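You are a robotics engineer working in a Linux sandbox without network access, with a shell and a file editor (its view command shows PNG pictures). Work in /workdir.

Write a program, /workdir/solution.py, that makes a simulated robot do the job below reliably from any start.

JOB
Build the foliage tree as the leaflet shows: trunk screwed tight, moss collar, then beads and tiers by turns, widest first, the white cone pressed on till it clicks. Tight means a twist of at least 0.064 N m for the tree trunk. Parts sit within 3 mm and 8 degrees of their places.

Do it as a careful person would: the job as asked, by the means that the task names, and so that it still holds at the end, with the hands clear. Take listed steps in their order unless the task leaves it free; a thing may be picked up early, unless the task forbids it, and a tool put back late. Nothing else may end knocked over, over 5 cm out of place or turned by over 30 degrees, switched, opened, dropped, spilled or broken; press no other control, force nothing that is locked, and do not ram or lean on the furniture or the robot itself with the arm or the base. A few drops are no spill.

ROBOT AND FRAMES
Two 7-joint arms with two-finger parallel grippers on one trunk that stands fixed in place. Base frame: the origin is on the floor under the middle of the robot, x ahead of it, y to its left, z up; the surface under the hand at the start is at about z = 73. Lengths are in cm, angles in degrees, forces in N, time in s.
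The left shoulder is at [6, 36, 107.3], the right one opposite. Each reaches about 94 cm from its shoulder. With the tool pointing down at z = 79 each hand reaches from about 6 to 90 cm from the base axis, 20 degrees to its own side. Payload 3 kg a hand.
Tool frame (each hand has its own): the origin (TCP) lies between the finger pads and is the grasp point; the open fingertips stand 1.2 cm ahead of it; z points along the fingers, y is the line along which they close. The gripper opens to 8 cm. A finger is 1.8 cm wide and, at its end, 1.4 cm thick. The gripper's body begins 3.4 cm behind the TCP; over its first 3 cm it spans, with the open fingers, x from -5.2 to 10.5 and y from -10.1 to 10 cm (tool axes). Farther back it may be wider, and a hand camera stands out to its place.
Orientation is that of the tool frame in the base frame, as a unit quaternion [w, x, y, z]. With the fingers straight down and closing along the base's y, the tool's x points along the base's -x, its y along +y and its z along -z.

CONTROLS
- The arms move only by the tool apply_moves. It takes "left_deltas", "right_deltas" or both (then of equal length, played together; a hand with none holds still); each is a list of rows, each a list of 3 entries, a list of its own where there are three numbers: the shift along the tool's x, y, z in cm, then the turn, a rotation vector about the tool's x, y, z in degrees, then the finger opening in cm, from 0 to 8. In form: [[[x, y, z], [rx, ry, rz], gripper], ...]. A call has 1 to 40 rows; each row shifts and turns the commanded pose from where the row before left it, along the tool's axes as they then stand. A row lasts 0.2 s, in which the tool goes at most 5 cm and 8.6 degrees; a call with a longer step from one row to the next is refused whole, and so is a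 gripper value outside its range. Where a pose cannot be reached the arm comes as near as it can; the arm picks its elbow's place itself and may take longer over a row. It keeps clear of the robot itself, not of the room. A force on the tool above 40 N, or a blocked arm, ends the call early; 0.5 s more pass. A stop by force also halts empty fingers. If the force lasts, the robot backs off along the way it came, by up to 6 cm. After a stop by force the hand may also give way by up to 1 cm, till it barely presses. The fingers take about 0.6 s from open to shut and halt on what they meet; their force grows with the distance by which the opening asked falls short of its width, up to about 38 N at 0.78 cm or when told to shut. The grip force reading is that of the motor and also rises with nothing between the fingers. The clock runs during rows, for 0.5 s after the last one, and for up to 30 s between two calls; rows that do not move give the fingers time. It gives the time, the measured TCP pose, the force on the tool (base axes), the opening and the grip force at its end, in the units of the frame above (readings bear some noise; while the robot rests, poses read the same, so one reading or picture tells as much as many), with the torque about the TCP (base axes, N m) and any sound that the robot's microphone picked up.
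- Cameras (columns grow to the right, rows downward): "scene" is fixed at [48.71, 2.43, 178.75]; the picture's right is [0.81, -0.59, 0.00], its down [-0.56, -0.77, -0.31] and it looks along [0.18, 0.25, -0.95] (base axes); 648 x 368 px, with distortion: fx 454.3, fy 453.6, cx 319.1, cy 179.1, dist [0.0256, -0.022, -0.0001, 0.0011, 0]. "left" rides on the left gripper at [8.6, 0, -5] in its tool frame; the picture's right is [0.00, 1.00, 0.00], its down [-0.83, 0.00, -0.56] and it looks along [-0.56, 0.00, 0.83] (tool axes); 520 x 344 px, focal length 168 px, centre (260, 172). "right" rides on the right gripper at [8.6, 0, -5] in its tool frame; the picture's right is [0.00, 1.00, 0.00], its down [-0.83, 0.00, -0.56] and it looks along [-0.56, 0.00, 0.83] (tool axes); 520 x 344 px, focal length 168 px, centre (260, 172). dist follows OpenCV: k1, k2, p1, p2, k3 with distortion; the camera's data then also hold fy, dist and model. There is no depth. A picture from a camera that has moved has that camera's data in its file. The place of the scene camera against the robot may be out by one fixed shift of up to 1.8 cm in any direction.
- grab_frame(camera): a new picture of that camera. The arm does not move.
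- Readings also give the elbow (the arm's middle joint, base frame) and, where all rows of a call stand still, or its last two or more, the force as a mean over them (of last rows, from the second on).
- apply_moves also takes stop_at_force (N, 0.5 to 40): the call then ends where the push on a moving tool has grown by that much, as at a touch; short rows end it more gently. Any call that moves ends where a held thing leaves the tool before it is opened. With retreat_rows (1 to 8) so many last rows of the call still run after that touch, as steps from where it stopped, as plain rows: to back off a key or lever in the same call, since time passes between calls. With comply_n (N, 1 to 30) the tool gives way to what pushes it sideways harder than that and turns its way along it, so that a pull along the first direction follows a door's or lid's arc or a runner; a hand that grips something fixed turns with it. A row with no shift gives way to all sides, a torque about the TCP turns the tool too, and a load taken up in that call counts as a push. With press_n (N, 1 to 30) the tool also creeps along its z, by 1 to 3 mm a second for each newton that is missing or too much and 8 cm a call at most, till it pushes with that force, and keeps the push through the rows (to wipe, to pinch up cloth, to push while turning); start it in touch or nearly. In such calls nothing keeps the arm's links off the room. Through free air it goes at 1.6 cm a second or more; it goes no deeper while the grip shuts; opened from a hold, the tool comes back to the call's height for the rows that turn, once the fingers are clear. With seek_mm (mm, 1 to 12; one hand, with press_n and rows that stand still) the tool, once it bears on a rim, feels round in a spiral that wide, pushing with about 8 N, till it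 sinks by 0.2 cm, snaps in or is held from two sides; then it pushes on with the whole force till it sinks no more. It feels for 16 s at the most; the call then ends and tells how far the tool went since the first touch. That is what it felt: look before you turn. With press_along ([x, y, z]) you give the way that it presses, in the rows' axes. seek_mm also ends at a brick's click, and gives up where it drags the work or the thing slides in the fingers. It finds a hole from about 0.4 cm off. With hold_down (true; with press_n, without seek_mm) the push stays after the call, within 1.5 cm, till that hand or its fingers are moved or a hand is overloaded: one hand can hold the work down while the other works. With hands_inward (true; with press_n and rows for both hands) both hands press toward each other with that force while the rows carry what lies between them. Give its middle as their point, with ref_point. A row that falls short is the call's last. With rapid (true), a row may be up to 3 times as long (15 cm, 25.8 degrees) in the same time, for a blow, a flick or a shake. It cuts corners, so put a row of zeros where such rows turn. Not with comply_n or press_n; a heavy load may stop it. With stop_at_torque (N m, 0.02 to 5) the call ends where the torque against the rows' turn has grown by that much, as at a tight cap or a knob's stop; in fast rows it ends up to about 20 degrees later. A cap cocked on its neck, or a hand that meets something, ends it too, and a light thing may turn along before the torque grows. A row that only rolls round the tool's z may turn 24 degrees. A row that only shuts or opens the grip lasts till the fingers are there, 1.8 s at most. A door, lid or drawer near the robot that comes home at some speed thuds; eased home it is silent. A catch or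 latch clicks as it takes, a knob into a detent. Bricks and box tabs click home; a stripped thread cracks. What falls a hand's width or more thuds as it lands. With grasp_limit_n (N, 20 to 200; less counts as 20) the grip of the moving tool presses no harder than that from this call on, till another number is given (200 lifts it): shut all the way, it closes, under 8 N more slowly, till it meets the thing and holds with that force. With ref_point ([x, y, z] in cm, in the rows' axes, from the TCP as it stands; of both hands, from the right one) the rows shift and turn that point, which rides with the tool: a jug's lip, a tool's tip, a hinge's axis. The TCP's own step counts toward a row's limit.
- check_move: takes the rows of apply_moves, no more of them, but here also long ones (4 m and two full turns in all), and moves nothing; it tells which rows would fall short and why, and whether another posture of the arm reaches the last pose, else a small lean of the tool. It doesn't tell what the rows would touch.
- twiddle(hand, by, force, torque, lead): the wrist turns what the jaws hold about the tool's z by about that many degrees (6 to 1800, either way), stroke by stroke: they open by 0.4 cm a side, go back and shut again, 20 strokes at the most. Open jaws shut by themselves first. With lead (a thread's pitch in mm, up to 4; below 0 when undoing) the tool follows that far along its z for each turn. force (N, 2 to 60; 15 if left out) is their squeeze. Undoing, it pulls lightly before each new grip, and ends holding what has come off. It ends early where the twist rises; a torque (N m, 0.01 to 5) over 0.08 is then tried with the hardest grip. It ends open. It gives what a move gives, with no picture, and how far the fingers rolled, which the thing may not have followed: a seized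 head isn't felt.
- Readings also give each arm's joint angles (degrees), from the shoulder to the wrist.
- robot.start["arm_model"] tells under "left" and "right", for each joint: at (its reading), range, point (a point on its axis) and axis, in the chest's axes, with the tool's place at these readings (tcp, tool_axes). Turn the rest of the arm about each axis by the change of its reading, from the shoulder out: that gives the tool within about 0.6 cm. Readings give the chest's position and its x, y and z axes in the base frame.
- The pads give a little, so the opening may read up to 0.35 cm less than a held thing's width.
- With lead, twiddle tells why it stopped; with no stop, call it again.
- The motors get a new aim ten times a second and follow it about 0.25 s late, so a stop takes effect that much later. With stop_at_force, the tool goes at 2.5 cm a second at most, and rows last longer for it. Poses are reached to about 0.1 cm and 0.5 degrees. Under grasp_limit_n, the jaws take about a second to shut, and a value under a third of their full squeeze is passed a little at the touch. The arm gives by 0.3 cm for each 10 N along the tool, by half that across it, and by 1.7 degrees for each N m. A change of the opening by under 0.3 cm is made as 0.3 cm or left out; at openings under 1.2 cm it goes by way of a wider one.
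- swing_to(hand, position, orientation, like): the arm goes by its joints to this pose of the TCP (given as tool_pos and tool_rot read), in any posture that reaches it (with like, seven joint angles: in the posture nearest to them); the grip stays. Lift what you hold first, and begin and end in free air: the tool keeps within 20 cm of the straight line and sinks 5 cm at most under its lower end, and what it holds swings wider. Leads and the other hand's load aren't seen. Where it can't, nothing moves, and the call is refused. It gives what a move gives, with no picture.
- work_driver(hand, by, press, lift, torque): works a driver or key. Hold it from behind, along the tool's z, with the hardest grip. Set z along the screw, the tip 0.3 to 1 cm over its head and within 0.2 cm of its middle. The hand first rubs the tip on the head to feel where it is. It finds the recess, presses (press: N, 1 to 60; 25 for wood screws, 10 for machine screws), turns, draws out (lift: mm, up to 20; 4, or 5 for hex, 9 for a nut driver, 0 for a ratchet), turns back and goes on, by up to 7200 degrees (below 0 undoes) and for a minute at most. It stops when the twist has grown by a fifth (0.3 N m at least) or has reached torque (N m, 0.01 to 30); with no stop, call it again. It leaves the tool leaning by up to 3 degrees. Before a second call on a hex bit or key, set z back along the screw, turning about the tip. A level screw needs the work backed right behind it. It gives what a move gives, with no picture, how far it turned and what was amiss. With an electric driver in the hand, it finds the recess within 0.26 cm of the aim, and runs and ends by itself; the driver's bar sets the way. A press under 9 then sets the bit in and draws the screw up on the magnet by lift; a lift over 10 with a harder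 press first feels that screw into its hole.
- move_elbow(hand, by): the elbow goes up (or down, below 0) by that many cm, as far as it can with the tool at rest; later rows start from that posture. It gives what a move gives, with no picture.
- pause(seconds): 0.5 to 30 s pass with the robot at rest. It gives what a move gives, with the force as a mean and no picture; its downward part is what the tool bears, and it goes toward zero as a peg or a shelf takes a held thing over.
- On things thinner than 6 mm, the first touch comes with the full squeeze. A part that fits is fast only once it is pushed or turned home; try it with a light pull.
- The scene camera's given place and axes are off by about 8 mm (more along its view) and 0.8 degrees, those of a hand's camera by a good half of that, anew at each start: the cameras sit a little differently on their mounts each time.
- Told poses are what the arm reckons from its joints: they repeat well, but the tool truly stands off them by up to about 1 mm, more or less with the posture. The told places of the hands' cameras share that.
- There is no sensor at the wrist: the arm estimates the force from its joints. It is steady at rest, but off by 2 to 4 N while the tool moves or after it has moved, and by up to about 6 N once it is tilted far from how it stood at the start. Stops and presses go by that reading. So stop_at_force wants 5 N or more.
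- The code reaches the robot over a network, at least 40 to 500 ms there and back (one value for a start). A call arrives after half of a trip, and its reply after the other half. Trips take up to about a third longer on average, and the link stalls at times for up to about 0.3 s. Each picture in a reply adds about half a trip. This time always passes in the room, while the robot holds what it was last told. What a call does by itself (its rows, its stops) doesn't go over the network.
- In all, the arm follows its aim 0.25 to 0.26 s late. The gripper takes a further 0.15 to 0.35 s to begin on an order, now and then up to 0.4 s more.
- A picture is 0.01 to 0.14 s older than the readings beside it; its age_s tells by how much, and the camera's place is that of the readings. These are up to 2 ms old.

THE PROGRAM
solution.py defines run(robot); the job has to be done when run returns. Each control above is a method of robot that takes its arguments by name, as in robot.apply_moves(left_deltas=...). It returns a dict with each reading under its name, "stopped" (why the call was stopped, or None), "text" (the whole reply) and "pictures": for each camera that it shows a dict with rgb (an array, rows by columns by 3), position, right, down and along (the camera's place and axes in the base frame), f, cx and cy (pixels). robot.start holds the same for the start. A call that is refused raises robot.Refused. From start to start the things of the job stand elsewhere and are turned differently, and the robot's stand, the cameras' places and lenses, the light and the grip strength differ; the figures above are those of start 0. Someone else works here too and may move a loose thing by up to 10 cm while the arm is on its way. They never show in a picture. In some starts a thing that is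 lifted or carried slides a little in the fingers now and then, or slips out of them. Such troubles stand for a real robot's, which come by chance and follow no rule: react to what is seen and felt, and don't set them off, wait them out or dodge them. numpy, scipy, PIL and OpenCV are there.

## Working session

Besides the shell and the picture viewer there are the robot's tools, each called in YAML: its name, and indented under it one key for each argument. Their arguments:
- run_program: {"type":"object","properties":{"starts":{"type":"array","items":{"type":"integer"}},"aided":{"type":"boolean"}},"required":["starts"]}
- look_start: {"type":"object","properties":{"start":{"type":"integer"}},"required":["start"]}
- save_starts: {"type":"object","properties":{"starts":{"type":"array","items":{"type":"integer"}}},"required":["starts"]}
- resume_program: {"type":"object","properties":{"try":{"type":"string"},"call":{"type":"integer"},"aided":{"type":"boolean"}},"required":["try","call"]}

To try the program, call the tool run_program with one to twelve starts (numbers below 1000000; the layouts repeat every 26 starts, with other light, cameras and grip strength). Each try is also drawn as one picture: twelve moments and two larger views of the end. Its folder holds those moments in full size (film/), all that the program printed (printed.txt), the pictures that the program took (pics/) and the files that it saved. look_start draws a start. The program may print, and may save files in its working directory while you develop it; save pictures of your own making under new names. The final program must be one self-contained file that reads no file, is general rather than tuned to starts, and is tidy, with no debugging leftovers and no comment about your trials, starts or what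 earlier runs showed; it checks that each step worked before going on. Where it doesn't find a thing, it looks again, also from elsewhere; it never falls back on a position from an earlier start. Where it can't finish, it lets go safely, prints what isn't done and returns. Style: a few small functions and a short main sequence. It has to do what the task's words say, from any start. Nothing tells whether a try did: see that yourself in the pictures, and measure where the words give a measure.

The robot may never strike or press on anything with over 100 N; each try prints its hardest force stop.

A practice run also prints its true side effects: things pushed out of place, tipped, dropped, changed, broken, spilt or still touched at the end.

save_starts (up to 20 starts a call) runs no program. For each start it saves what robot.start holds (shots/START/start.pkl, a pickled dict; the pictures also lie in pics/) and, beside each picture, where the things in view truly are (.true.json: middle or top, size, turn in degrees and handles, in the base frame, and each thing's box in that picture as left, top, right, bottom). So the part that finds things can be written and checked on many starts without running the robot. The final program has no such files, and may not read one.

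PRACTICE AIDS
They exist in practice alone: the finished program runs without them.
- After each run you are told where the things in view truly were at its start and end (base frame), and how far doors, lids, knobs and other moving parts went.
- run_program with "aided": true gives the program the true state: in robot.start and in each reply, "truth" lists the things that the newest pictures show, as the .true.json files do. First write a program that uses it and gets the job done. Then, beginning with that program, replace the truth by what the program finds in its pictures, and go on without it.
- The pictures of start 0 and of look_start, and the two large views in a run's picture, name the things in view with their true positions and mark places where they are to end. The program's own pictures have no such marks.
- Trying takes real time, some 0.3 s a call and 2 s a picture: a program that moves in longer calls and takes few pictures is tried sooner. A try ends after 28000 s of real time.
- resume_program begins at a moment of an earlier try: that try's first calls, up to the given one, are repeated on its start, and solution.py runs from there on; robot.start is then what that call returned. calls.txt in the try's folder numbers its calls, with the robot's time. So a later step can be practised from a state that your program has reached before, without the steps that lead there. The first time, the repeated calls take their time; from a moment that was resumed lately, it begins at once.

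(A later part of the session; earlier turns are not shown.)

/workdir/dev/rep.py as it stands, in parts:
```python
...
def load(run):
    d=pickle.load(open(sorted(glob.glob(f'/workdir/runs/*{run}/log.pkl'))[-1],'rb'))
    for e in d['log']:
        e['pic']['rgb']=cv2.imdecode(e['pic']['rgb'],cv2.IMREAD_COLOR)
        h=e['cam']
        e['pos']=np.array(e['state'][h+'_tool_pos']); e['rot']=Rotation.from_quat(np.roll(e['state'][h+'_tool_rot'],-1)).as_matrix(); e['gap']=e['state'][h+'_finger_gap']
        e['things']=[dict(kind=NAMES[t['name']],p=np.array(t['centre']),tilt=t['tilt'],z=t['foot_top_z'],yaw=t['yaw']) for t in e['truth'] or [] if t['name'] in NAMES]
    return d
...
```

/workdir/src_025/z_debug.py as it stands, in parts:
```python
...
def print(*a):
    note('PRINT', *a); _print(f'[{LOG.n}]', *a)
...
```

run_program:
  starts: [300,301,302,303,304,305,306,307,308,309,310,311]
  aided: false

```text
start 300: the program ran to its end; ended at 2001 s after 870 calls; force stops 0; side effects: none; picture: runs/025_start300/film.png
truly, at the start (base frame, cm): moss collar middle [67.2, 40.0, 74.6], turned -90.0 degrees; spacer bead middle [79.7, 33.3, 74.7], turned -90.0 degrees; widest tier middle [82.7, 58.0, 75.2], turned -90.0 degrees; spacer bead middle [79.6, 27.5, 74.7], turned -90.0 degrees; wide tier middle [83.7, -3.5, 74.9], turned -90.0 degrees; spacer bead middle [79.7, 21.7, 74.7], turned -90.0 degrees; middle tier middle [81.7, 11.3, 75.2], turned -90.0 degrees; spacer bead middle [70.2, 9.0, 74.7], turned -90.0 degrees; narrow tier middle [79.7, 42.7, 74.9], turned -90.0 degrees; spacer bead middle [72.3, 3.0, 74.7], turned -90.0 degrees; narrowest tier middle [69.2, 50.0, 75.2], turned -90.0 degrees; tree trunk middle [67.7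, 16.0, 81.7], turned -90.0 degrees; white cone topper middle [85.4, 30.5, 76.2], turned -90.0 degrees; concrete tree base middle [67.7, 27.5, 76.8], turned -90.0 degrees; tree board middle [76.2, 27.5, 75.0], turned -90.0 degrees
truly, at the end (base frame, cm): moss collar middle [67.6, 27.5, 78.6], turned -77.0 degrees; widest tier middle [67.6, 27.4, 80.5], turned -113.0 degrees; wide tier middle [67.6, 27.5, 83.4], turned -18.0 degrees; middle tier middle [67.6, 27.4, 85.7], turned -74.0 degrees; narrow tier middle [67.6, 27.4, 88.6], turned 161.0 degrees; narrowest tier middle [67.6, 27.4, 90.9], turned -5.0 degrees; white cone topper middle [67.6, 27.4, 94.4], turned -113.0 degrees; concrete tree base middle [67.6, 27.4, 76.8], turned -93.0 degrees
Setback: the moss collar has gone from its place
The tree is built.

start 301: the program ran to its end; ended at 1916 s after 909 calls; force stops 0; side effects: none; picture: runs/025_start301/film.png
truly, at the start (base frame, cm): moss collar middle [67.2, 40.0, 74.6], turned -90.0 degrees; spacer bead middle [79.7, 33.3, 74.7], turned -90.0 degrees; widest tier middle [82.7, 58.0, 75.2], turned -90.0 degrees; spacer bead middle [79.6, 27.5, 74.7], turned -90.0 degrees; wide tier middle [83.7, -3.5, 74.9], turned -90.0 degrees; spacer bead middle [79.7, 21.7, 74.7], turned -90.0 degrees; middle tier middle [81.7, 11.3, 75.2], turned -90.0 degrees; spacer bead middle [70.2, 9.0, 74.7], turned -90.0 degrees; narrow tier middle [79.7, 42.7, 74.9], turned -90.0 degrees; spacer bead middle [72.3, 3.0, 74.7], turned -90.0 degrees; narrowest tier middle [69.2, 50.0, 75.2], turned -90.0 degrees; tree trunk middle [67.7, 16.0, 81.7], turned -90.0 degrees; white cone topper middle [85.4, 30.5, 76.2], turned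 -90.0 degrees; concrete tree base middle [67.7, 27.5, 76.8], turned -90.0 degrees
truly, at the end (base frame, cm): moss collar middle [67.7, 27.4, 78.6], turned 160.0 degrees; widest tier middle [67.6, 27.4, 80.5], turned -113.0 degrees; wide tier middle [67.6, 27.4, 83.4], turned -20.0 degrees; middle tier middle [67.6, 27.4, 85.7], turned -77.0 degrees; narrow tier middle [67.6, 27.4, 88.6], turned 159.0 degrees; narrowest tier middle [67.7, 27.4, 90.9], turned -6.0 degrees; white cone topper middle [67.6, 27.4, 94.4], turned -104.0 degrees; concrete tree base middle [67.6, 27.4, 76.8], turned -91.0 degrees
Setback: stopped in row 4 (left hand): the held thing left the tool; the commanded pose is now the measured one
Setback: stopped (left hand): the held thing left the tool; the commanded pose is now the measured one
Setback: stopped in row 2 (left hand): the held thing left the tool; the commanded pose is now the measured one
The tree is built.

start 302: the program ran to its end; ended at 1783 s after 914 calls; force stops 0; side effects: none; picture: runs/025_start302/film.png
truly, at the start (base frame, cm): moss collar middle [67.2, 40.0, 74.6], turned -90.0 degrees; spacer bead middle [79.7, 33.3, 74.7], turned -90.0 degrees; widest tier middle [82.7, 58.0, 75.2], turned -90.0 degrees; spacer bead middle [79.6, 27.5, 74.7], turned -90.0 degrees; wide tier middle [83.7, -3.5, 74.9], turned -90.0 degrees; spacer bead middle [79.7, 21.7, 74.7], turned -90.0 degrees; middle tier middle [81.7, 11.3, 75.2], turned -90.0 degrees; spacer bead middle [70.2, 9.0, 74.7], turned -90.0 degrees; narrow tier middle [79.7, 42.7, 74.9], turned -90.0 degrees; spacer bead middle [72.3, 3.0, 74.7], turned -90.0 degrees; narrowest tier middle [69.2, 50.0, 75.2], turned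 -90.0 degrees; tree trunk middle [67.7, 16.0, 81.7], turned -90.0 degrees; white cone topper middle [85.4, 30.5, 76.2], turned -90.0 degrees; concrete tree base middle [67.7, 27.5, 76.8], turned -90.0 degrees
truly, at the end (base frame, cm): moss collar middle [67.7, 27.4, 78.6], turned 164.0 degrees; widest tier middle [67.7, 27.5, 80.5], turned -114.0 degrees; wide tier middle [67.7, 27.4, 83.4], turned -18.0 degrees; middle tier middle [67.7, 27.4, 85.7], turned -77.0 degrees; narrow tier middle [67.7, 27.4, 88.6], turned 160.0 degrees; narrowest tier middle [67.7, 27.4, 90.9], turned -121.0 degrees; white cone topper middle [67.7, 27.4, 94.4], turned -113.0 degrees; concrete tree base middle [67.7, 27.4, 76.8], turned -91.0 degrees
Setback: stopped in row 8 (left hand): the held thing left the tool; the commanded pose is now the measured one
Setback: the narrowest tier has gone from its place
The tree is built.

start 303: the program ran to its end; ended at 1825 s after 818 calls; force stops 0; side effects: none; picture: runs/025_start303/film.png
truly, at the start (base frame, cm): moss collar middle [67.2, 40.0, 74.6], turned -90.0 degrees; spacer bead middle [79.7, 33.3, 74.7], turned -90.0 degrees; widest tier middle [82.7, 58.0, 75.2], turned -90.0 degrees; spacer bead middle [79.6, 27.5, 74.7], turned -90.0 degrees; wide tier middle [83.7, -3.5, 74.9], turned -90.0 degrees; spacer bead middle [79.7, 21.7, 74.7], turned -90.0 degrees; middle tier middle [81.7, 11.3, 75.2], turned -90.0 degrees; spacer bead middle [70.2, 9.0, 74.7], turned -90.0 degrees; narrow tier middle [79.7, 42.7, 74.9], turned -90.0 degrees; spacer bead middle [72.3, 3.0, 74.7], turned -90.0 degrees; narrowest tier middle [69.2, 50.0, 75.2], turned -90.0 degrees; tree trunk middle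 [67.7, 16.0, 81.7], turned -90.0 degrees; white cone topper middle [85.4, 30.5, 76.2], turned -90.0 degrees; concrete tree base middle [67.7, 27.5, 76.8], turned -90.0 degrees
truly, at the end (base frame, cm): moss collar middle [67.9, 27.5, 78.6], turned -159.0 degrees; widest tier middle [67.9, 27.5, 80.5], turned -114.0 degrees; wide tier middle [67.8, 27.5, 83.4], turned -18.0 degrees; middle tier middle [67.9, 27.5, 85.7], turned -77.0 degrees; narrow tier middle [67.8, 27.5, 88.6], turned 161.0 degrees; narrowest tier middle [67.9, 27.5, 90.9], turned -6.0 degrees; white cone topper middle [67.9, 27.5, 94.4], turned -112.0 degrees; concrete tree base middle [67.9, 27.5, 76.8], turned -96.0 degrees
The tree is built.

start 304: the program ran to its end; ended at 1903 s after 895 calls; force stops 0; side effects: none; picture: runs/025_start304/film.png
truly, at the start (base frame, cm): moss collar middle [67.2, 40.0, 74.6], turned -90.0 degrees; spacer bead middle [79.7, 33.3, 74.7], turned -90.0 degrees; widest tier middle [82.7, 58.0, 75.2], turned -90.0 degrees; spacer bead middle [79.6, 27.5, 74.7], turned -90.0 degrees; wide tier middle [83.7, -3.5, 74.9], turned -90.0 degrees; spacer bead middle [79.7, 21.7, 74.7], turned -90.0 degrees; middle tier middle [81.7, 11.3, 75.2], turned -90.0 degrees; spacer bead middle [70.2, 9.0, 74.7], turned -90.0 degrees; narrow tier middle [79.7, 42.7, 74.9], turned -90.0 degrees; spacer bead middle [72.3, 3.0, 74.7], turned -90.0 degrees; narrowest tier middle [69.2, 50.0, 75.2], turned -90.0 degrees; tree trunk middle [67.7, 16.0, 81.7], turned -90.0 degrees; white cone topper middle [85.4, 30.5, 76.2], turned -90.0 degrees; concrete tree base middle [67.7, 27.5, 76.8], turned -90.0 degrees
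truly, at the end (base frame, cm): moss collar middle [67.8, 27.6, 78.6], turned -160.0 degrees; widest tier middle [67.8, 27.4, 80.5], turned -118.0 degrees; wide tier middle [67.8, 27.5, 83.4], turned -18.0 degrees; middle tier middle [67.8, 27.5, 85.7], turned -77.0 degrees; narrow tier middle [67.8, 27.6, 88.6], turned 158.0 degrees; narrowest tier middle [67.8, 27.5, 90.9], turned -126.0 degrees; white cone topper middle [67.8, 27.5, 94.4], turned -116.0 degrees; concrete tree base middle [67.8, 27.5, 76.8], turned -91.0 degrees
Setback: stopped in row 2 (left hand): the held thing left the tool; the commanded pose is now the measured one
The tree is built.

start 305: the program ran to its end; ended at 2005 s after 832 calls; force stops 0; side effects: none; picture: runs/025_start305/film.png
truly, at the start (base frame, cm): moss collar middle [67.2, 40.0, 74.6], turned -90.0 degrees; spacer bead middle [79.7, 33.3, 74.7], turned -90.0 degrees; widest tier middle [82.7, 58.0, 75.2], turned -90.0 degrees; spacer bead middle [79.6, 27.5, 74.7], turned -90.0 degrees; wide tier middle [83.7, -3.5, 74.9], turned -90.0 degrees; spacer bead middle [79.7, 21.7, 74.7], turned -90.0 degrees; middle tier middle [81.7, 11.3, 75.2], turned -90.0 degrees; spacer bead middle [70.2, 9.0, 74.7], turned -90.0 degrees; narrow tier middle [79.7, 42.7, 74.9], turned -90.0 degrees; spacer bead middle [72.3, 3.0, 74.7], turned -90.0 degrees; narrowest tier middle [69.2, 50.0, 75.2], turned -90.0 degrees; tree trunk middle [67.7, 16.0, 81.7], turned -90.0 degrees; white cone topper middle [85.4, 30.5, 76.2], turned -90.0 degrees; concrete tree base middle [67.7, 27.5, 76.8], turned -90.0 degrees
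truly, at the end (base frame, cm): moss collar middle [67.6, 27.3, 78.6], turned 159.0 degrees; widest tier middle [67.6, 27.4, 80.5], turned -127.0 degrees; wide tier middle [67.6, 27.4, 83.4], turned -18.0 degrees; middle tier middle [67.6, 27.3, 85.7], turned -78.0 degrees; narrow tier middle [67.7, 27.3, 88.6], turned 157.0 degrees; narrowest tier middle [67.6, 27.4, 90.9], turned -5.0 degrees; white cone topper middle [67.6, 27.3, 94.4], turned -103.0 degrees; concrete tree base middle [67.6, 27.3, 76.8], turned -93.0 degrees
The tree is built.

start 306: the program ran to its end; ended at 1821 s after 816 calls; force stops 0; side effects: none; picture: runs/025_start306/film.png
truly, at the start (base frame, cm): moss collar middle [67.2, 40.0, 74.6], turned -90.0 degrees; spacer bead middle [79.7, 33.3, 74.7], turned -90.0 degrees; widest tier middle [82.7, 58.0, 75.2], turned -90.0 degrees; spacer bead middle [79.6, 27.5, 74.7], turned -90.0 degrees; wide tier middle [83.7, -3.5, 74.9], turned -90.0 degrees; spacer bead middle [79.7, 21.7, 74.7], turned -90.0 degrees; middle tier middle [81.7, 11.3, 75.2], turned -90.0 degrees; spacer bead middle [70.2, 9.0, 74.7], turned -90.0 degrees; narrow tier middle [79.7, 42.7, 74.9], turned -90.0 degrees; spacer bead middle [72.3, 3.0, 74.7], turned -90.0 degrees; narrowest tier middle [69.2, 50.0, 75.2], turned -90.0 degrees; tree trunk middle [67.7, 16.0, 81.7], turned -90.0 degrees; white cone topper middle [85.4, 30.5, 76.2], turned -90.0 degrees; concrete tree base middle [67.7, 27.5, 76.8], turned -90.0 degrees
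truly, at the end (base frame, cm): moss collar middle [67.6, 27.4, 78.6], turned 159.0 degrees; widest tier middle [67.6, 27.3, 80.5], turned -113.0 degrees; wide tier middle [67.7, 27.3, 83.4], turned -18.0 degrees; middle tier middle [67.7, 27.3, 85.7], turned -67.0 degrees; narrow tier middle [67.7, 27.3, 88.6], turned 160.0 degrees; narrowest tier middle [67.6, 27.4, 90.9], turned -6.0 degrees; white cone topper middle [67.6, 27.3, 94.4], turned -113.0 degrees; concrete tree base middle [67.7, 27.3, 76.8], turned -94.0 degrees
The tree is built.

start 307: the program ran to its end; ended at 1819 s after 859 calls; force stops 0; side effects: none; picture: runs/025_start307/film.png
truly, at the start (base frame, cm): moss collar middle [67.2, 40.0, 74.6], turned -90.0 degrees; spacer bead middle [79.7, 33.3, 74.7], turned -90.0 degrees; widest tier middle [82.7, 58.0, 75.2], turned -90.0 degrees; spacer bead middle [79.6, 27.5, 74.7], turned -90.0 degrees; wide tier middle [83.7, -3.5, 74.9], turned -90.0 degrees; spacer bead middle [79.7, 21.7, 74.7], turned -90.0 degrees; middle tier middle [81.7, 11.3, 75.2], turned -90.0 degrees; spacer bead middle [70.2, 9.0, 74.7], turned -90.0 degrees; narrow tier middle [79.7, 42.7, 74.9], turned -90.0 degrees; spacer bead middle [72.3, 3.0, 74.7], turned -90.0 degrees; narrowest tier middle [69.2, 50.0, 75.2], turned -90.0 degrees; tree trunk middle [67.7, 16.0, 81.7], turned -90.0 degrees; white cone topper middle [85.4, 30.5, 76.2], turned -90.0 degrees; concrete tree base middle [67.7, 27.5, 76.8], turned -90.0 degrees
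truly, at the end (base frame, cm): moss collar middle [67.5, 27.4, 78.6], turned 159.0 degrees; widest tier middle [67.6, 27.4, 80.5], turned -114.0 degrees; wide tier middle [67.5, 27.4, 83.4], turned -19.0 degrees; middle tier middle [67.6, 27.4, 85.7], turned -77.0 degrees; narrow tier middle [67.6, 27.4, 88.6], turned 161.0 degrees; narrowest tier middle [67.6, 27.4, 90.9], turned -5.0 degrees; white cone topper middle [67.6, 27.4, 94.4], turned -113.0 degrees; concrete tree base middle [67.6, 27.4, 76.8], turned -101.0 degrees
Setback: the bead has gone from its place
The tree is built.

start 308: the program ran to its end; ended at 1947 s after 862 calls; force stops 0; side effects: none; picture: runs/025_start308/film.png
truly, at the start (base frame, cm): moss collar middle [67.2, 40.0, 74.6], turned -90.0 degrees; spacer bead middle [79.7, 33.3, 74.7], turned -90.0 degrees; widest tier middle [82.7, 58.0, 75.2], turned -90.0 degrees; spacer bead middle [79.6, 27.5, 74.7], turned -90.0 degrees; wide tier middle [83.7, -3.5, 74.9], turned -90.0 degrees; spacer bead middle [79.7, 21.7, 74.7], turned -90.0 degrees; middle tier middle [81.7, 11.3, 75.2], turned -90.0 degrees; spacer bead middle [70.2, 9.0, 74.7], turned -90.0 degrees; narrow tier middle [79.7, 42.7, 74.9], turned -90.0 degrees; spacer bead middle [72.3, 3.0, 74.7], turned -90.0 degrees; narrowest tier middle [69.2, 50.0, 75.2], turned -90.0 degrees; tree trunk middle [67.7, 16.0, 81.7], turned -90.0 degrees; white cone topper middle [85.4, 30.5, 76.2], turned -90.0 degrees; concrete tree base middle [67.7, 27.5, 76.8], turned -90.0 degrees
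truly, at the end (base frame, cm): moss collar middle [67.7, 27.5, 78.6], turned 157.0 degrees; widest tier middle [67.7, 27.5, 80.5], turned -114.0 degrees; wide tier middle [67.7, 27.5, 83.4], turned -19.0 degrees; middle tier middle [67.7, 27.5, 85.7], turned -77.0 degrees; narrow tier middle [67.7, 27.5, 88.6], turned 158.0 degrees; narrowest tier middle [67.6, 27.5, 90.9], turned -6.0 degrees; white cone topper middle [67.7, 27.5, 94.4], turned -104.0 degrees; concrete tree base middle [67.7, 27.5, 76.8], turned -91.0 degrees
Setback: the bead has gone from its place
The tree is built.

start 309: the program ran to its end; ended at 2095 s after 1017 calls; force stops 0; side effects: none; picture: runs/025_start309/film.png
truly, at the start (base frame, cm): moss collar middle [67.2, 40.0, 74.6], turned -90.0 degrees; spacer bead middle [79.7, 33.3, 74.7], turned -90.0 degrees; widest tier middle [82.7, 58.0, 75.2], turned -90.0 degrees; spacer bead middle [79.6, 27.5, 74.7], turned -90.0 degrees; wide tier middle [83.7, -3.5, 74.9], turned -90.0 degrees; spacer bead middle [79.7, 21.7, 74.7], turned -90.0 degrees; middle tier middle [81.7, 11.3, 75.2], turned -90.0 degrees; spacer bead middle [70.2, 9.0, 74.7], turned -90.0 degrees; narrow tier middle [79.7, 42.7, 74.9], turned -90.0 degrees; spacer bead middle [72.3, 3.0, 74.7], turned -90.0 degrees; narrowest tier middle [69.2, 50.0, 75.2], turned -90.0 degrees; tree trunk middle [67.7, 16.0, 81.7], turned -90.0 degrees; white cone topper middle [85.4, 30.5, 76.2], turned -90.0 degrees; concrete tree base middle [67.7, 27.5, 76.8], turned -90.0 degrees
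truly, at the end (base frame, cm): moss collar middle [67.8, 27.4, 78.6], turned 160.0 degrees; widest tier middle [67.7, 27.4, 80.5], turned -114.0 degrees; wide tier middle [67.7, 27.4, 83.4], turned -19.0 degrees; middle tier middle [67.7, 27.5, 85.7], turned -77.0 degrees; narrow tier middle [67.7, 27.5, 88.6], turned -102.0 degrees; narrowest tier middle [67.7, 27.5, 90.9], turned -5.0 degrees; white cone topper middle [67.7, 27.4, 94.4], turned -113.0 degrees; concrete tree base middle [67.7, 27.4, 76.8], turned -92.0 degrees
Setback: the narrow tier has gone from its place
Setback: the bead finds no footing
Setback: the fingers missed the bead
Setback: the fingers missed the bead
The tree is built.

start 310: the program ran to its end; ended at 1776 s after 815 calls; force stops 0; side effects: none; picture: runs/025_start310/film.png
truly, at the start (base frame, cm): moss collar middle [67.2, 40.0, 74.6], turned -90.0 degrees; spacer bead middle [79.7, 33.3, 74.7], turned -90.0 degrees; widest tier middle [82.7, 58.0, 75.2], turned -90.0 degrees; spacer bead middle [79.6, 27.5, 74.7], turned -90.0 degrees; wide tier middle [83.7, -3.5, 74.9], turned -90.0 degrees; spacer bead middle [79.7, 21.7, 74.7], turned -90.0 degrees; middle tier middle [81.7, 11.3, 75.2], turned -90.0 degrees; spacer bead middle [70.2, 9.0, 74.7], turned -90.0 degrees; narrow tier middle [79.7, 42.7, 74.9], turned -90.0 degrees; spacer bead middle [72.3, 3.0, 74.7], turned -90.0 degrees; narrowest tier middle [69.2, 50.0, 75.2], turned -90.0 degrees; tree trunk middle [67.7, 16.0, 81.7], turned -90.0 degrees; white cone topper middle [85.4, 30.5, 76.2], turned -90.0 degrees; concrete tree base middle [67.7, 27.5, 76.8], turned -90.0 degrees; tree board middle [76.2, 27.5, 75.0],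 turned -90.0 degrees
truly, at the end (base frame, cm): moss collar middle [67.7, 27.5, 78.6], turned 160.0 degrees; widest tier middle [67.7, 27.5, 80.5], turned -118.0 degrees; wide tier middle [67.7, 27.5, 83.4], turned -8.0 degrees; middle tier middle [67.7, 27.5, 85.7], turned -78.0 degrees; narrow tier middle [67.7, 27.5, 88.6], turned 159.0 degrees; narrowest tier middle [67.7, 27.4, 90.9], turned -6.0 degrees; white cone topper middle [67.7, 27.5, 94.4], turned -114.0 degrees; concrete tree base middle [67.7, 27.5, 76.8], turned -92.0 degrees
The tree is built.

start 311: the program ran to its end; ended at 1656 s after 839 calls; force stops 0; side effects: none; picture: runs/025_start311/film.png
truly, at the start (base frame, cm): moss collar middle [67.2, 40.0, 74.6], turned -90.0 degrees; spacer bead middle [79.7, 33.3, 74.7], turned -90.0 degrees; widest tier middle [82.7, 58.0, 75.2], turned -90.0 degrees; spacer bead middle [79.6, 27.5, 74.7], turned -90.0 degrees; wide tier middle [83.7, -3.5, 74.9], turned -90.0 degrees; spacer bead middle [79.7, 21.7, 74.7], turned -90.0 degrees; middle tier middle [81.7, 11.3, 75.2], turned -90.0 degrees; spacer bead middle [70.2, 9.0, 74.7], turned -90.0 degrees; narrow tier middle [79.7, 42.7, 74.9], turned -90.0 degrees; spacer bead middle [72.3, 3.0, 74.7], turned -90.0 degrees; narrowest tier middle [69.2, 50.0, 75.2], turned -90.0 degrees; tree trunk middle [67.7, 16.0, 81.7], turned -90.0 degrees; white cone topper middle [85.4, 30.5, 76.2], turned -90.0 degrees
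truly, at the end (base frame, cm): moss collar middle [67.8, 27.3, 78.6], turned -177.0 degrees; widest tier middle [67.7, 27.4, 80.5], turned -115.0 degrees; wide tier middle [67.7, 27.4, 83.4], turned -18.0 degrees; middle tier middle [67.7, 27.4, 85.7], turned -76.0 degrees; narrow tier middle [67.7, 27.4, 88.6], turned 159.0 degrees; narrowest tier middle [67.7, 27.4, 90.9], turned -6.0 degrees; white cone topper middle [67.7, 27.4, 94.4], turned -102.0 degrees; concrete tree base middle [67.7, 27.4, 76.8], turned -93.0 degrees
The tree is built.
```

View /workdir/runs/025_start301/film.png

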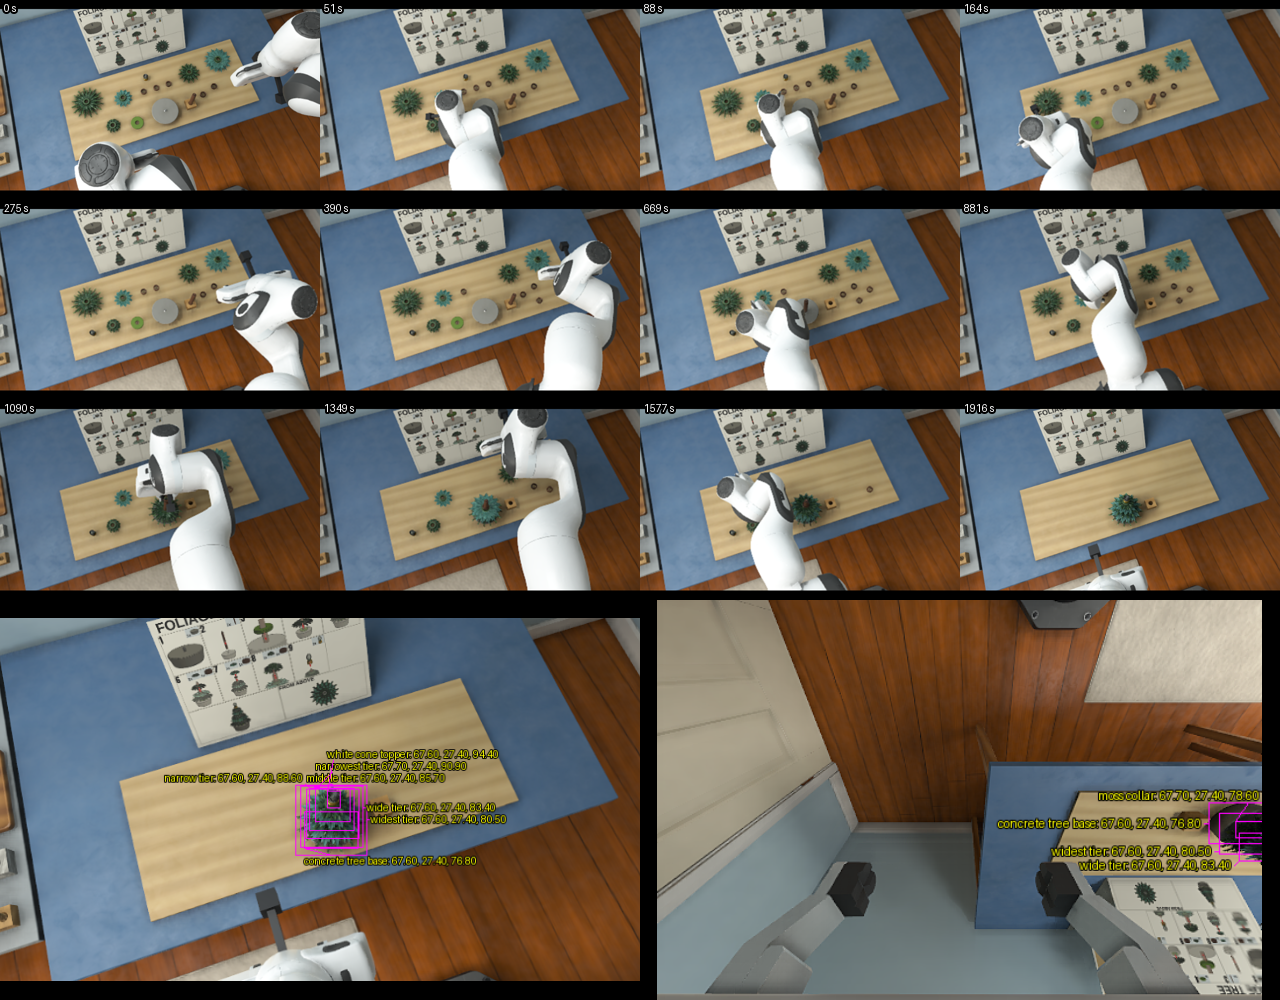

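```bash
cd /workdir/runs; ls 025_start301 025_start301/film; ls 025_start301/pics | wc -l; head -5 025_start301/calls.txt; grep -n twiddle 025_start30[0-3]/calls.txt | cut -c1-300; grep -h "twidd" 024_start25[6-9]/notes.txt | cut -c1-400; df -h /workdir | tail -1
```

```text
025_start301:
calls.txt
film
film.png
pics
printed.txt
solution.py

025_start301/film:
00_0s.png
01_51s.png
02_88s.png
03_164s.png
04_275s.png
05_390s.png
06_669s.png
07_881s.png
08_1090s.png
09_1349s.png
10_1577s.png
11_1916s.png
316
1 1.3 s apply_moves
2 4.8 s apply_moves
3 8.8 s swing_to
4 10.0 s pause
5 10.2 s grab_frame
025_start300/calls.txt:260:260 663.4 s twiddle
025_start300/calls.txt:261:261 687.5 s twiddle
025_start301/calls.txt:238:238 600.1 s twiddle
025_start302/calls.txt:209:209 506.9 s twiddle
025_start303/calls.txt:206:206 538.3 s twiddle
025_start303/calls.txt:207:207 562.1 s twiddle
  #236 570s twidd screw_trunk [67.67, 27.48, 90.87] gap 2.55 F [-1.0, -1.1, 0.8] q [-19, 27, 29, 110, -18, 47, -181] fingers rolled: 920.0 | strokes: 6
  #237 594s twidd screw_trunk [67.68, 27.48, 90.9] gap 2.55 F [2.1, -0.6, 2.4] q [-9, 25, 18, 110, -10, 46, -111] fingers rolled: 136.0 | strokes: 3 | stopped: the twist at the wrist rose to the torque asked for
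  #209 498s twidd screw_trunk [67.63, 27.47, 90.89] gap 2.56 F [0.2, 2.1, -0.2] q [-20, 27, 29, 111, -18, 46, -181] fingers rolled: 920.0 | strokes: 6
  #210 522s twidd screw_trunk [67.67, 27.45, 90.81] gap 2.56 F [-0.2, 1.0, 2.2] q [-9, 25, 18, 111, -10, 46, -105] fingers rolled: 137.0 | strokes: 3 | stopped: the twist at the wrist rose to the torque asked for
  #210 532s twidd screw_trunk [67.65, 27.48, 90.97] gap 2.56 F [-0.2, 1.6, -0.4] q [-19, 27, 29, 110, -18, 47, -181] fingers rolled: 920.0 | strokes: 6
  #211 555s twidd screw_trunk [67.65, 27.44, 90.94] gap 2.56 F [-0.5, 0.4, 0.4] q [-9, 25, 18, 111, -11, 46, -110] fingers rolled: 136.0 | strokes: 3 | stopped: the twist at the wrist rose to the torque asked for
  #210 550s twidd screw_trunk [67.75, 27.39, 90.86] gap 2.54 F [0.4, -0.6, 0.3] q [-9, 26, 18, 110, -9, 46, -115] fingers rolled: 1059.0 | strokes: 8 | stopped: the twist at the wrist rose to the torque asked for
/dev/vda        252G  9.2G   72G  12% /
```

```bash
cd /workdir; ls pics | head -80; ls shots/1 shots/1/pics; python - <<'EOF'
import json,glob
f=glob.glob('shots/1/pics/*scene*true.json')[0]
d=json.load(open(f))
print(type(d))
for t in (d if isinstance(d,list) else d.get('things',d)): print(json.dumps(t)[:420])
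EOF
```

```text
leaf.png
m0.png
m1.png
m2.png
v.png
v0.png
v2.png
shots/1:
pics
start.pkl

shots/1/pics:
000_left.json
000_left.png
000_left.true.json
000_right.json
000_right.png
000_right.true.json
000_scene.json
000_scene.png
000_scene.true.json
<class 'dict'>
{"name": "moss collar", "centre": [67.2, 40.0, 74.6], "size": [5.4, 5.4, 1.0], "yaw": -90.0, "tilt": 0, "foot_top_z": [74.1, 75.1], "box": [313, 245, 340, 271]}
{"name": "spacer bead", "centre": [79.7, 33.3, 74.7], "size": [2.6, 2.6, 1.2], "yaw": -90.0, "tilt": 0, "foot_top_z": [74.1, 75.3], "box": [298, 194, 310, 206]}
{"name": "widest tier", "centre": [82.7, 58.0, 75.2], "size": [15.0, 15.0, 2.3], "yaw": -90.0, "tilt": 0, "foot_top_z": [74.1, 76.4], "box": [166, 238, 242, 308]}
{"name": "spacer bead", "centre": [79.6, 27.5, 74.7], "size": [2.6, 2.6, 1.2], "yaw": -90.0, "tilt": 0, "foot_top_z": [74.1, 75.3], "box": [317, 177, 328, 190]}
{"name": "wide tier", "centre": [83.7, -3.5, 74.9], "size": [12.8, 12.8, 1.7], "yaw": -90.0, "tilt": 0, "foot_top_z": [74.1, 75.8], "box": [369, 82, 419, 119]}
{"name": "spacer bead", "centre": [79.7, 21.7, 74.7], "size": [2.6, 2.6, 1.2], "yaw": -90.0, "tilt": 0, "foot_top_z": [74.1, 75.3], "box": [334, 162, 345, 174]}
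{"name": "middle tier", "centre": [81.7, 11.3, 75.2], "size": [10.6, 10.6, 2.3], "yaw": -90.0, "tilt": 0, "foot_top_z": [74.1, 76.4], "box": [341, 121, 384, 155]}
{"name": "spacer bead", "centre": [70.2, 9.0, 74.7], "size": [2.6, 2.6, 1.2], "yaw": -90.0, "tilt": 0, "foot_top_z": [74.1, 75.3], "box": [407, 151, 414, 163]}
{"name": "narrow tier", "centre": [79.7, 42.7, 74.9], "size": [8.6, 8.6, 1.7], "yaw": -90.0, "tilt": 0, "foot_top_z": [74.1, 75.8], "box": [252, 213, 293, 248]}
{"name": "spacer bead", "centre": [72.3, 3.0, 74.7], "size": [2.6, 2.6, 1.2], "yaw": -90.0, "tilt": 0, "foot_top_z": [74.1, 75.3], "box": [411, 132, 423, 143]}
{"name": "narrowest tier", "centre": [69.2, 50.0, 75.2], "size": [6.6, 6.6, 2.2], "yaw": -90.0, "tilt": 0, "foot_top_z": [74.1, 76.3], "box": [267, 271, 300, 302]}
{"name": "tree trunk", "centre": [67.7, 16.0, 81.7], "size": [1.6, 1.6, 15.2], "yaw": -90.0, "tilt": 0, "foot_top_z": [74.1, 89.2], "box": [396, 137, 412, 179]}
{"name": "white cone topper", "centre": [85.4, 30.5, 76.2], "size": [2.1, 2.1, 4.2], "yaw": -90.0, "tilt": 0, "foot_top_z": [74.1, 78.3], "box": [288, 165, 299, 183]}
{"name": "concrete tree base", "centre": [67.7, 27.5, 76.8], "size": [11.2, 11.2, 5.4], "yaw": -90.0, "tilt": 0, "foot_top_z": [74.1, 79.5], "box": [339, 184, 395, 236]}
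```

View /workdir/pics/leaf.png

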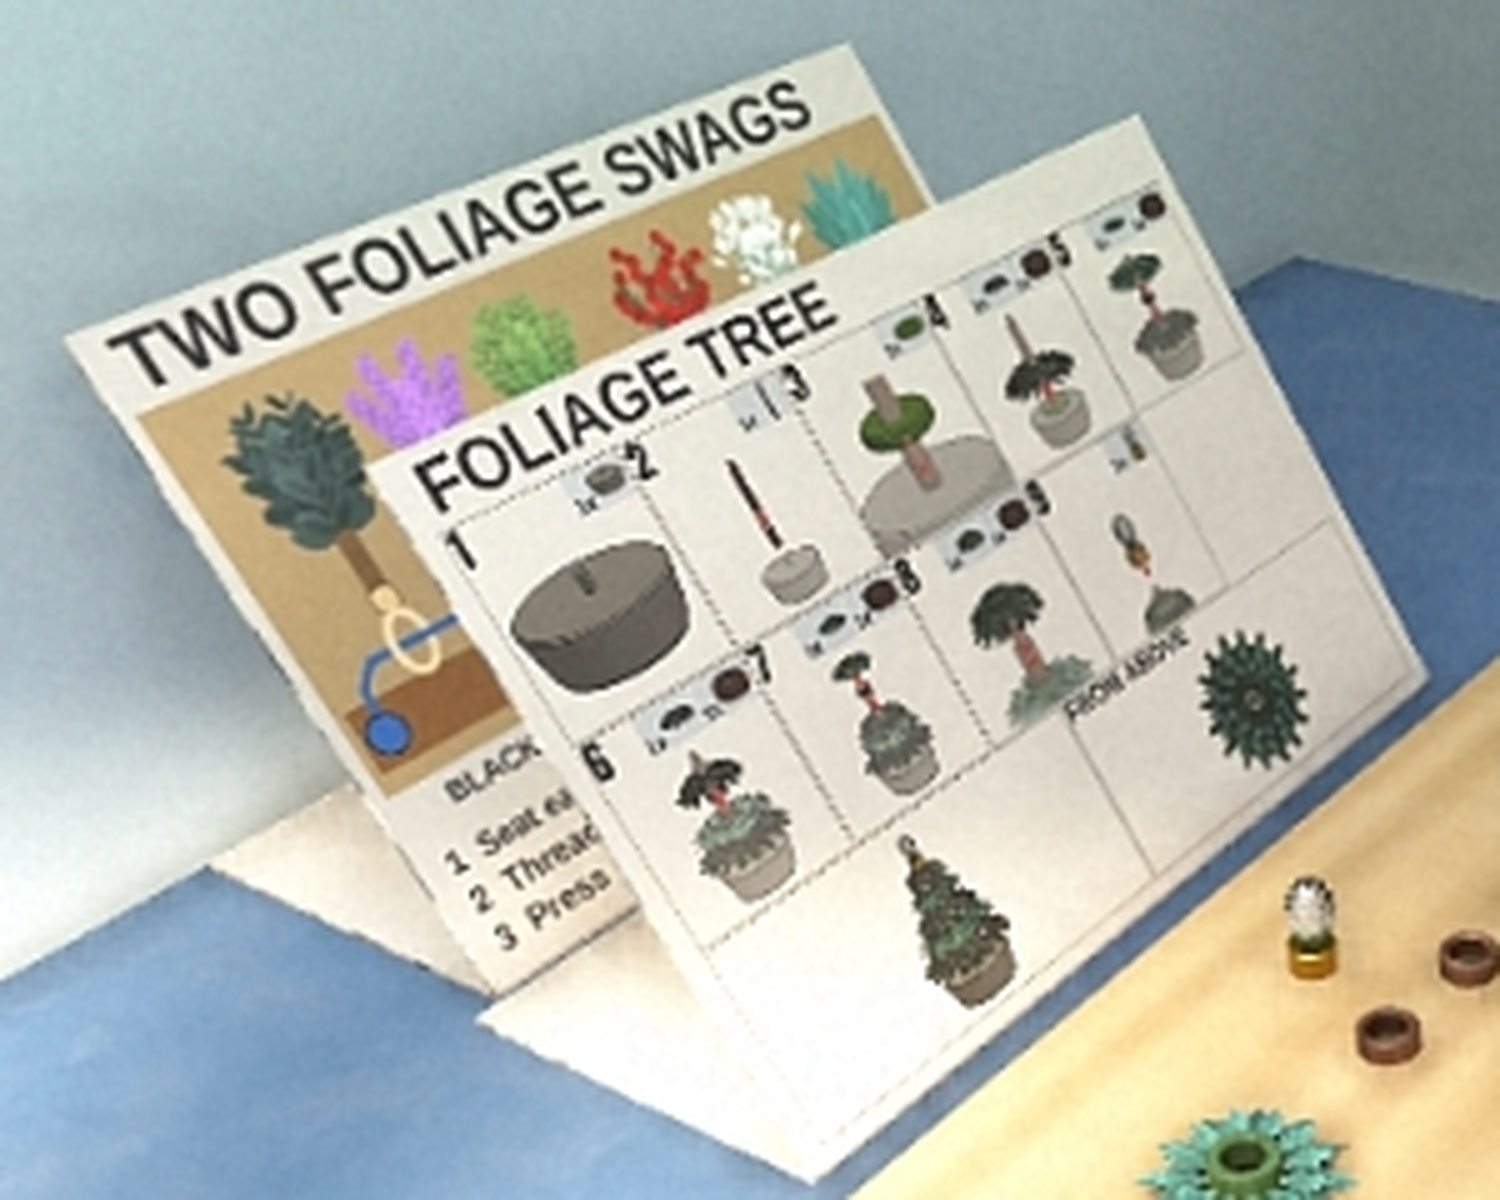

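```bash
cd /workdir; ls runs/025_start301/pics | tail -4; python - <<'EOF'
import glob,cv2,json,numpy as np
ims=[]
for s in range(300,312):
    f=sorted(glob.glob(f'runs/025_start{s}/pics/*left.png'))[-1]
    im=cv2.imread(f); c=json.load(open(f[:-4]+'.json'))
    c=c.get('camera',c)
    p=np.array([67.7,27.4,89])-c['position']; z=p@c['along']
    u,v=int(260+168*(p@c['right'])/z),int(172+168*(p@c['down'])/z)
    im=cv2.copyMakeBorder(im,100,100,100,100,cv2.BORDER_CONSTANT)[v:v+200,u+10:u+190]
    im=cv2.resize(im,None,fx=1.8,fy=1.8,interpolation=cv2.INTER_CUBIC); cv2.putText(im,str(s),(4,20),0,.7,(0,0,255),2); ims.append(im)
cv2.imwrite('pics/v.png',np.vstack([np.hstack(ims[i:i+4]) for i in (0,4,8)]))
EOF
```

```text
967_left.json
967_left.png
970_left.json
970_left.pngTraceback (most recent call last):
  File "<stdin>", line 10, in <module>
cv2.error: OpenCV(4.12.0) /io/opencv/modules/imgproc/src/resize.cpp:4208: error: (-215:Assertion failed) !ssize.empty() in function 'resize'
```

View /workdir/pics/v.png

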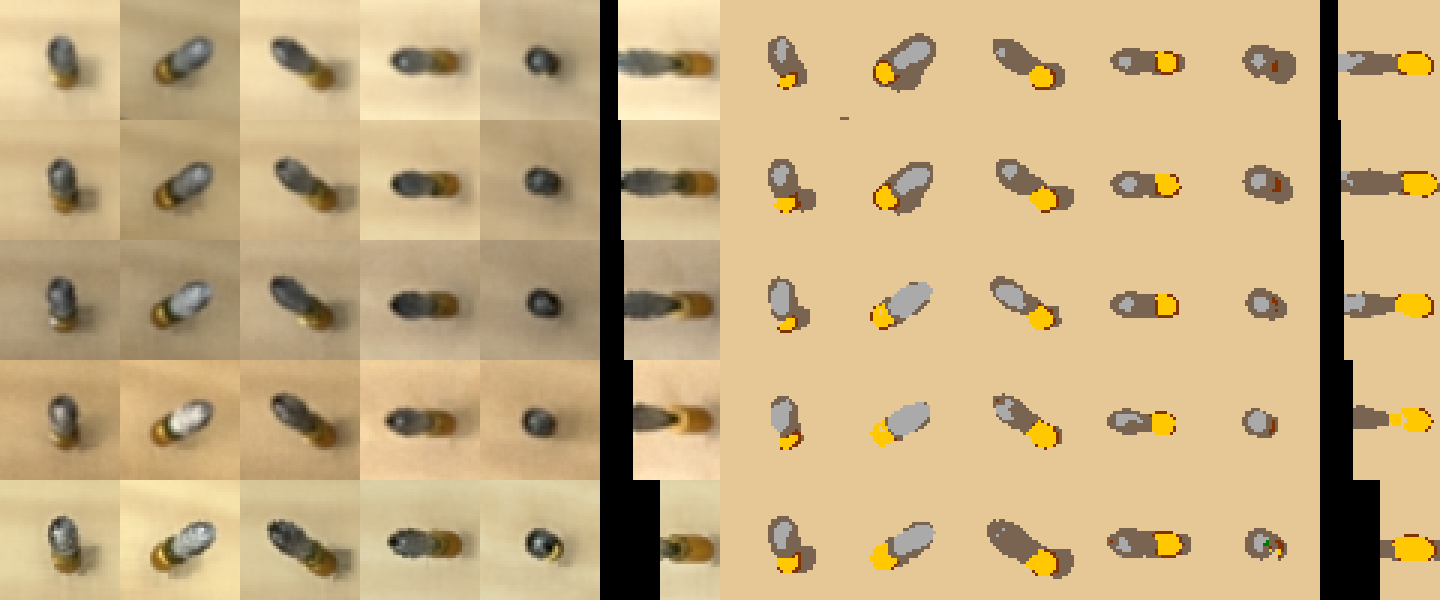

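```bash
cd /workdir; cat runs/025_start301/pics/970_left.json; echo; cat > dev/final_views.py <<'EOF'
import glob,cv2,json,numpy as np,os,sys
ims=[]
for d in sorted(glob.glob(f'/workdir/runs/{sys.argv[1]}_start*')):
    f=sorted(glob.glob(d+'/pics/*left.png'),key=lambda f:int(os.path.basename(f).split('_')[0]))[-1]
    im=cv2.imread(f); c=json.load(open(f[:-4]+'.json'))
    im=cv2.resize(im[60:300,110:410],None,fx=1.2,fy=1.2,interpolation=cv2.INTER_CUBIC); cv2.putText(im,d[-3:],(4,20),0,.7,(0,0,255),2); ims.append(im)
ims+=[ims[0]*0]*(12-len(ims))
cv2.imwrite('/workdir/pics/v.png',np.vstack([np.hstack(ims[i:i+4]) for i in (0,4,8)]))
EOF
python dev/final_views.py 025
```

```text
{"position": [73.47, 23.56, 108.27], "right": [0.0019, -1.0, 0.0013], "down": [-0.9443, -0.0014, 0.3289], "along": [-0.3289, -0.0019, -0.9443], "f": 167.9, "cx": 260.0, "cy": 172.0, "age_s": 0.047}
```

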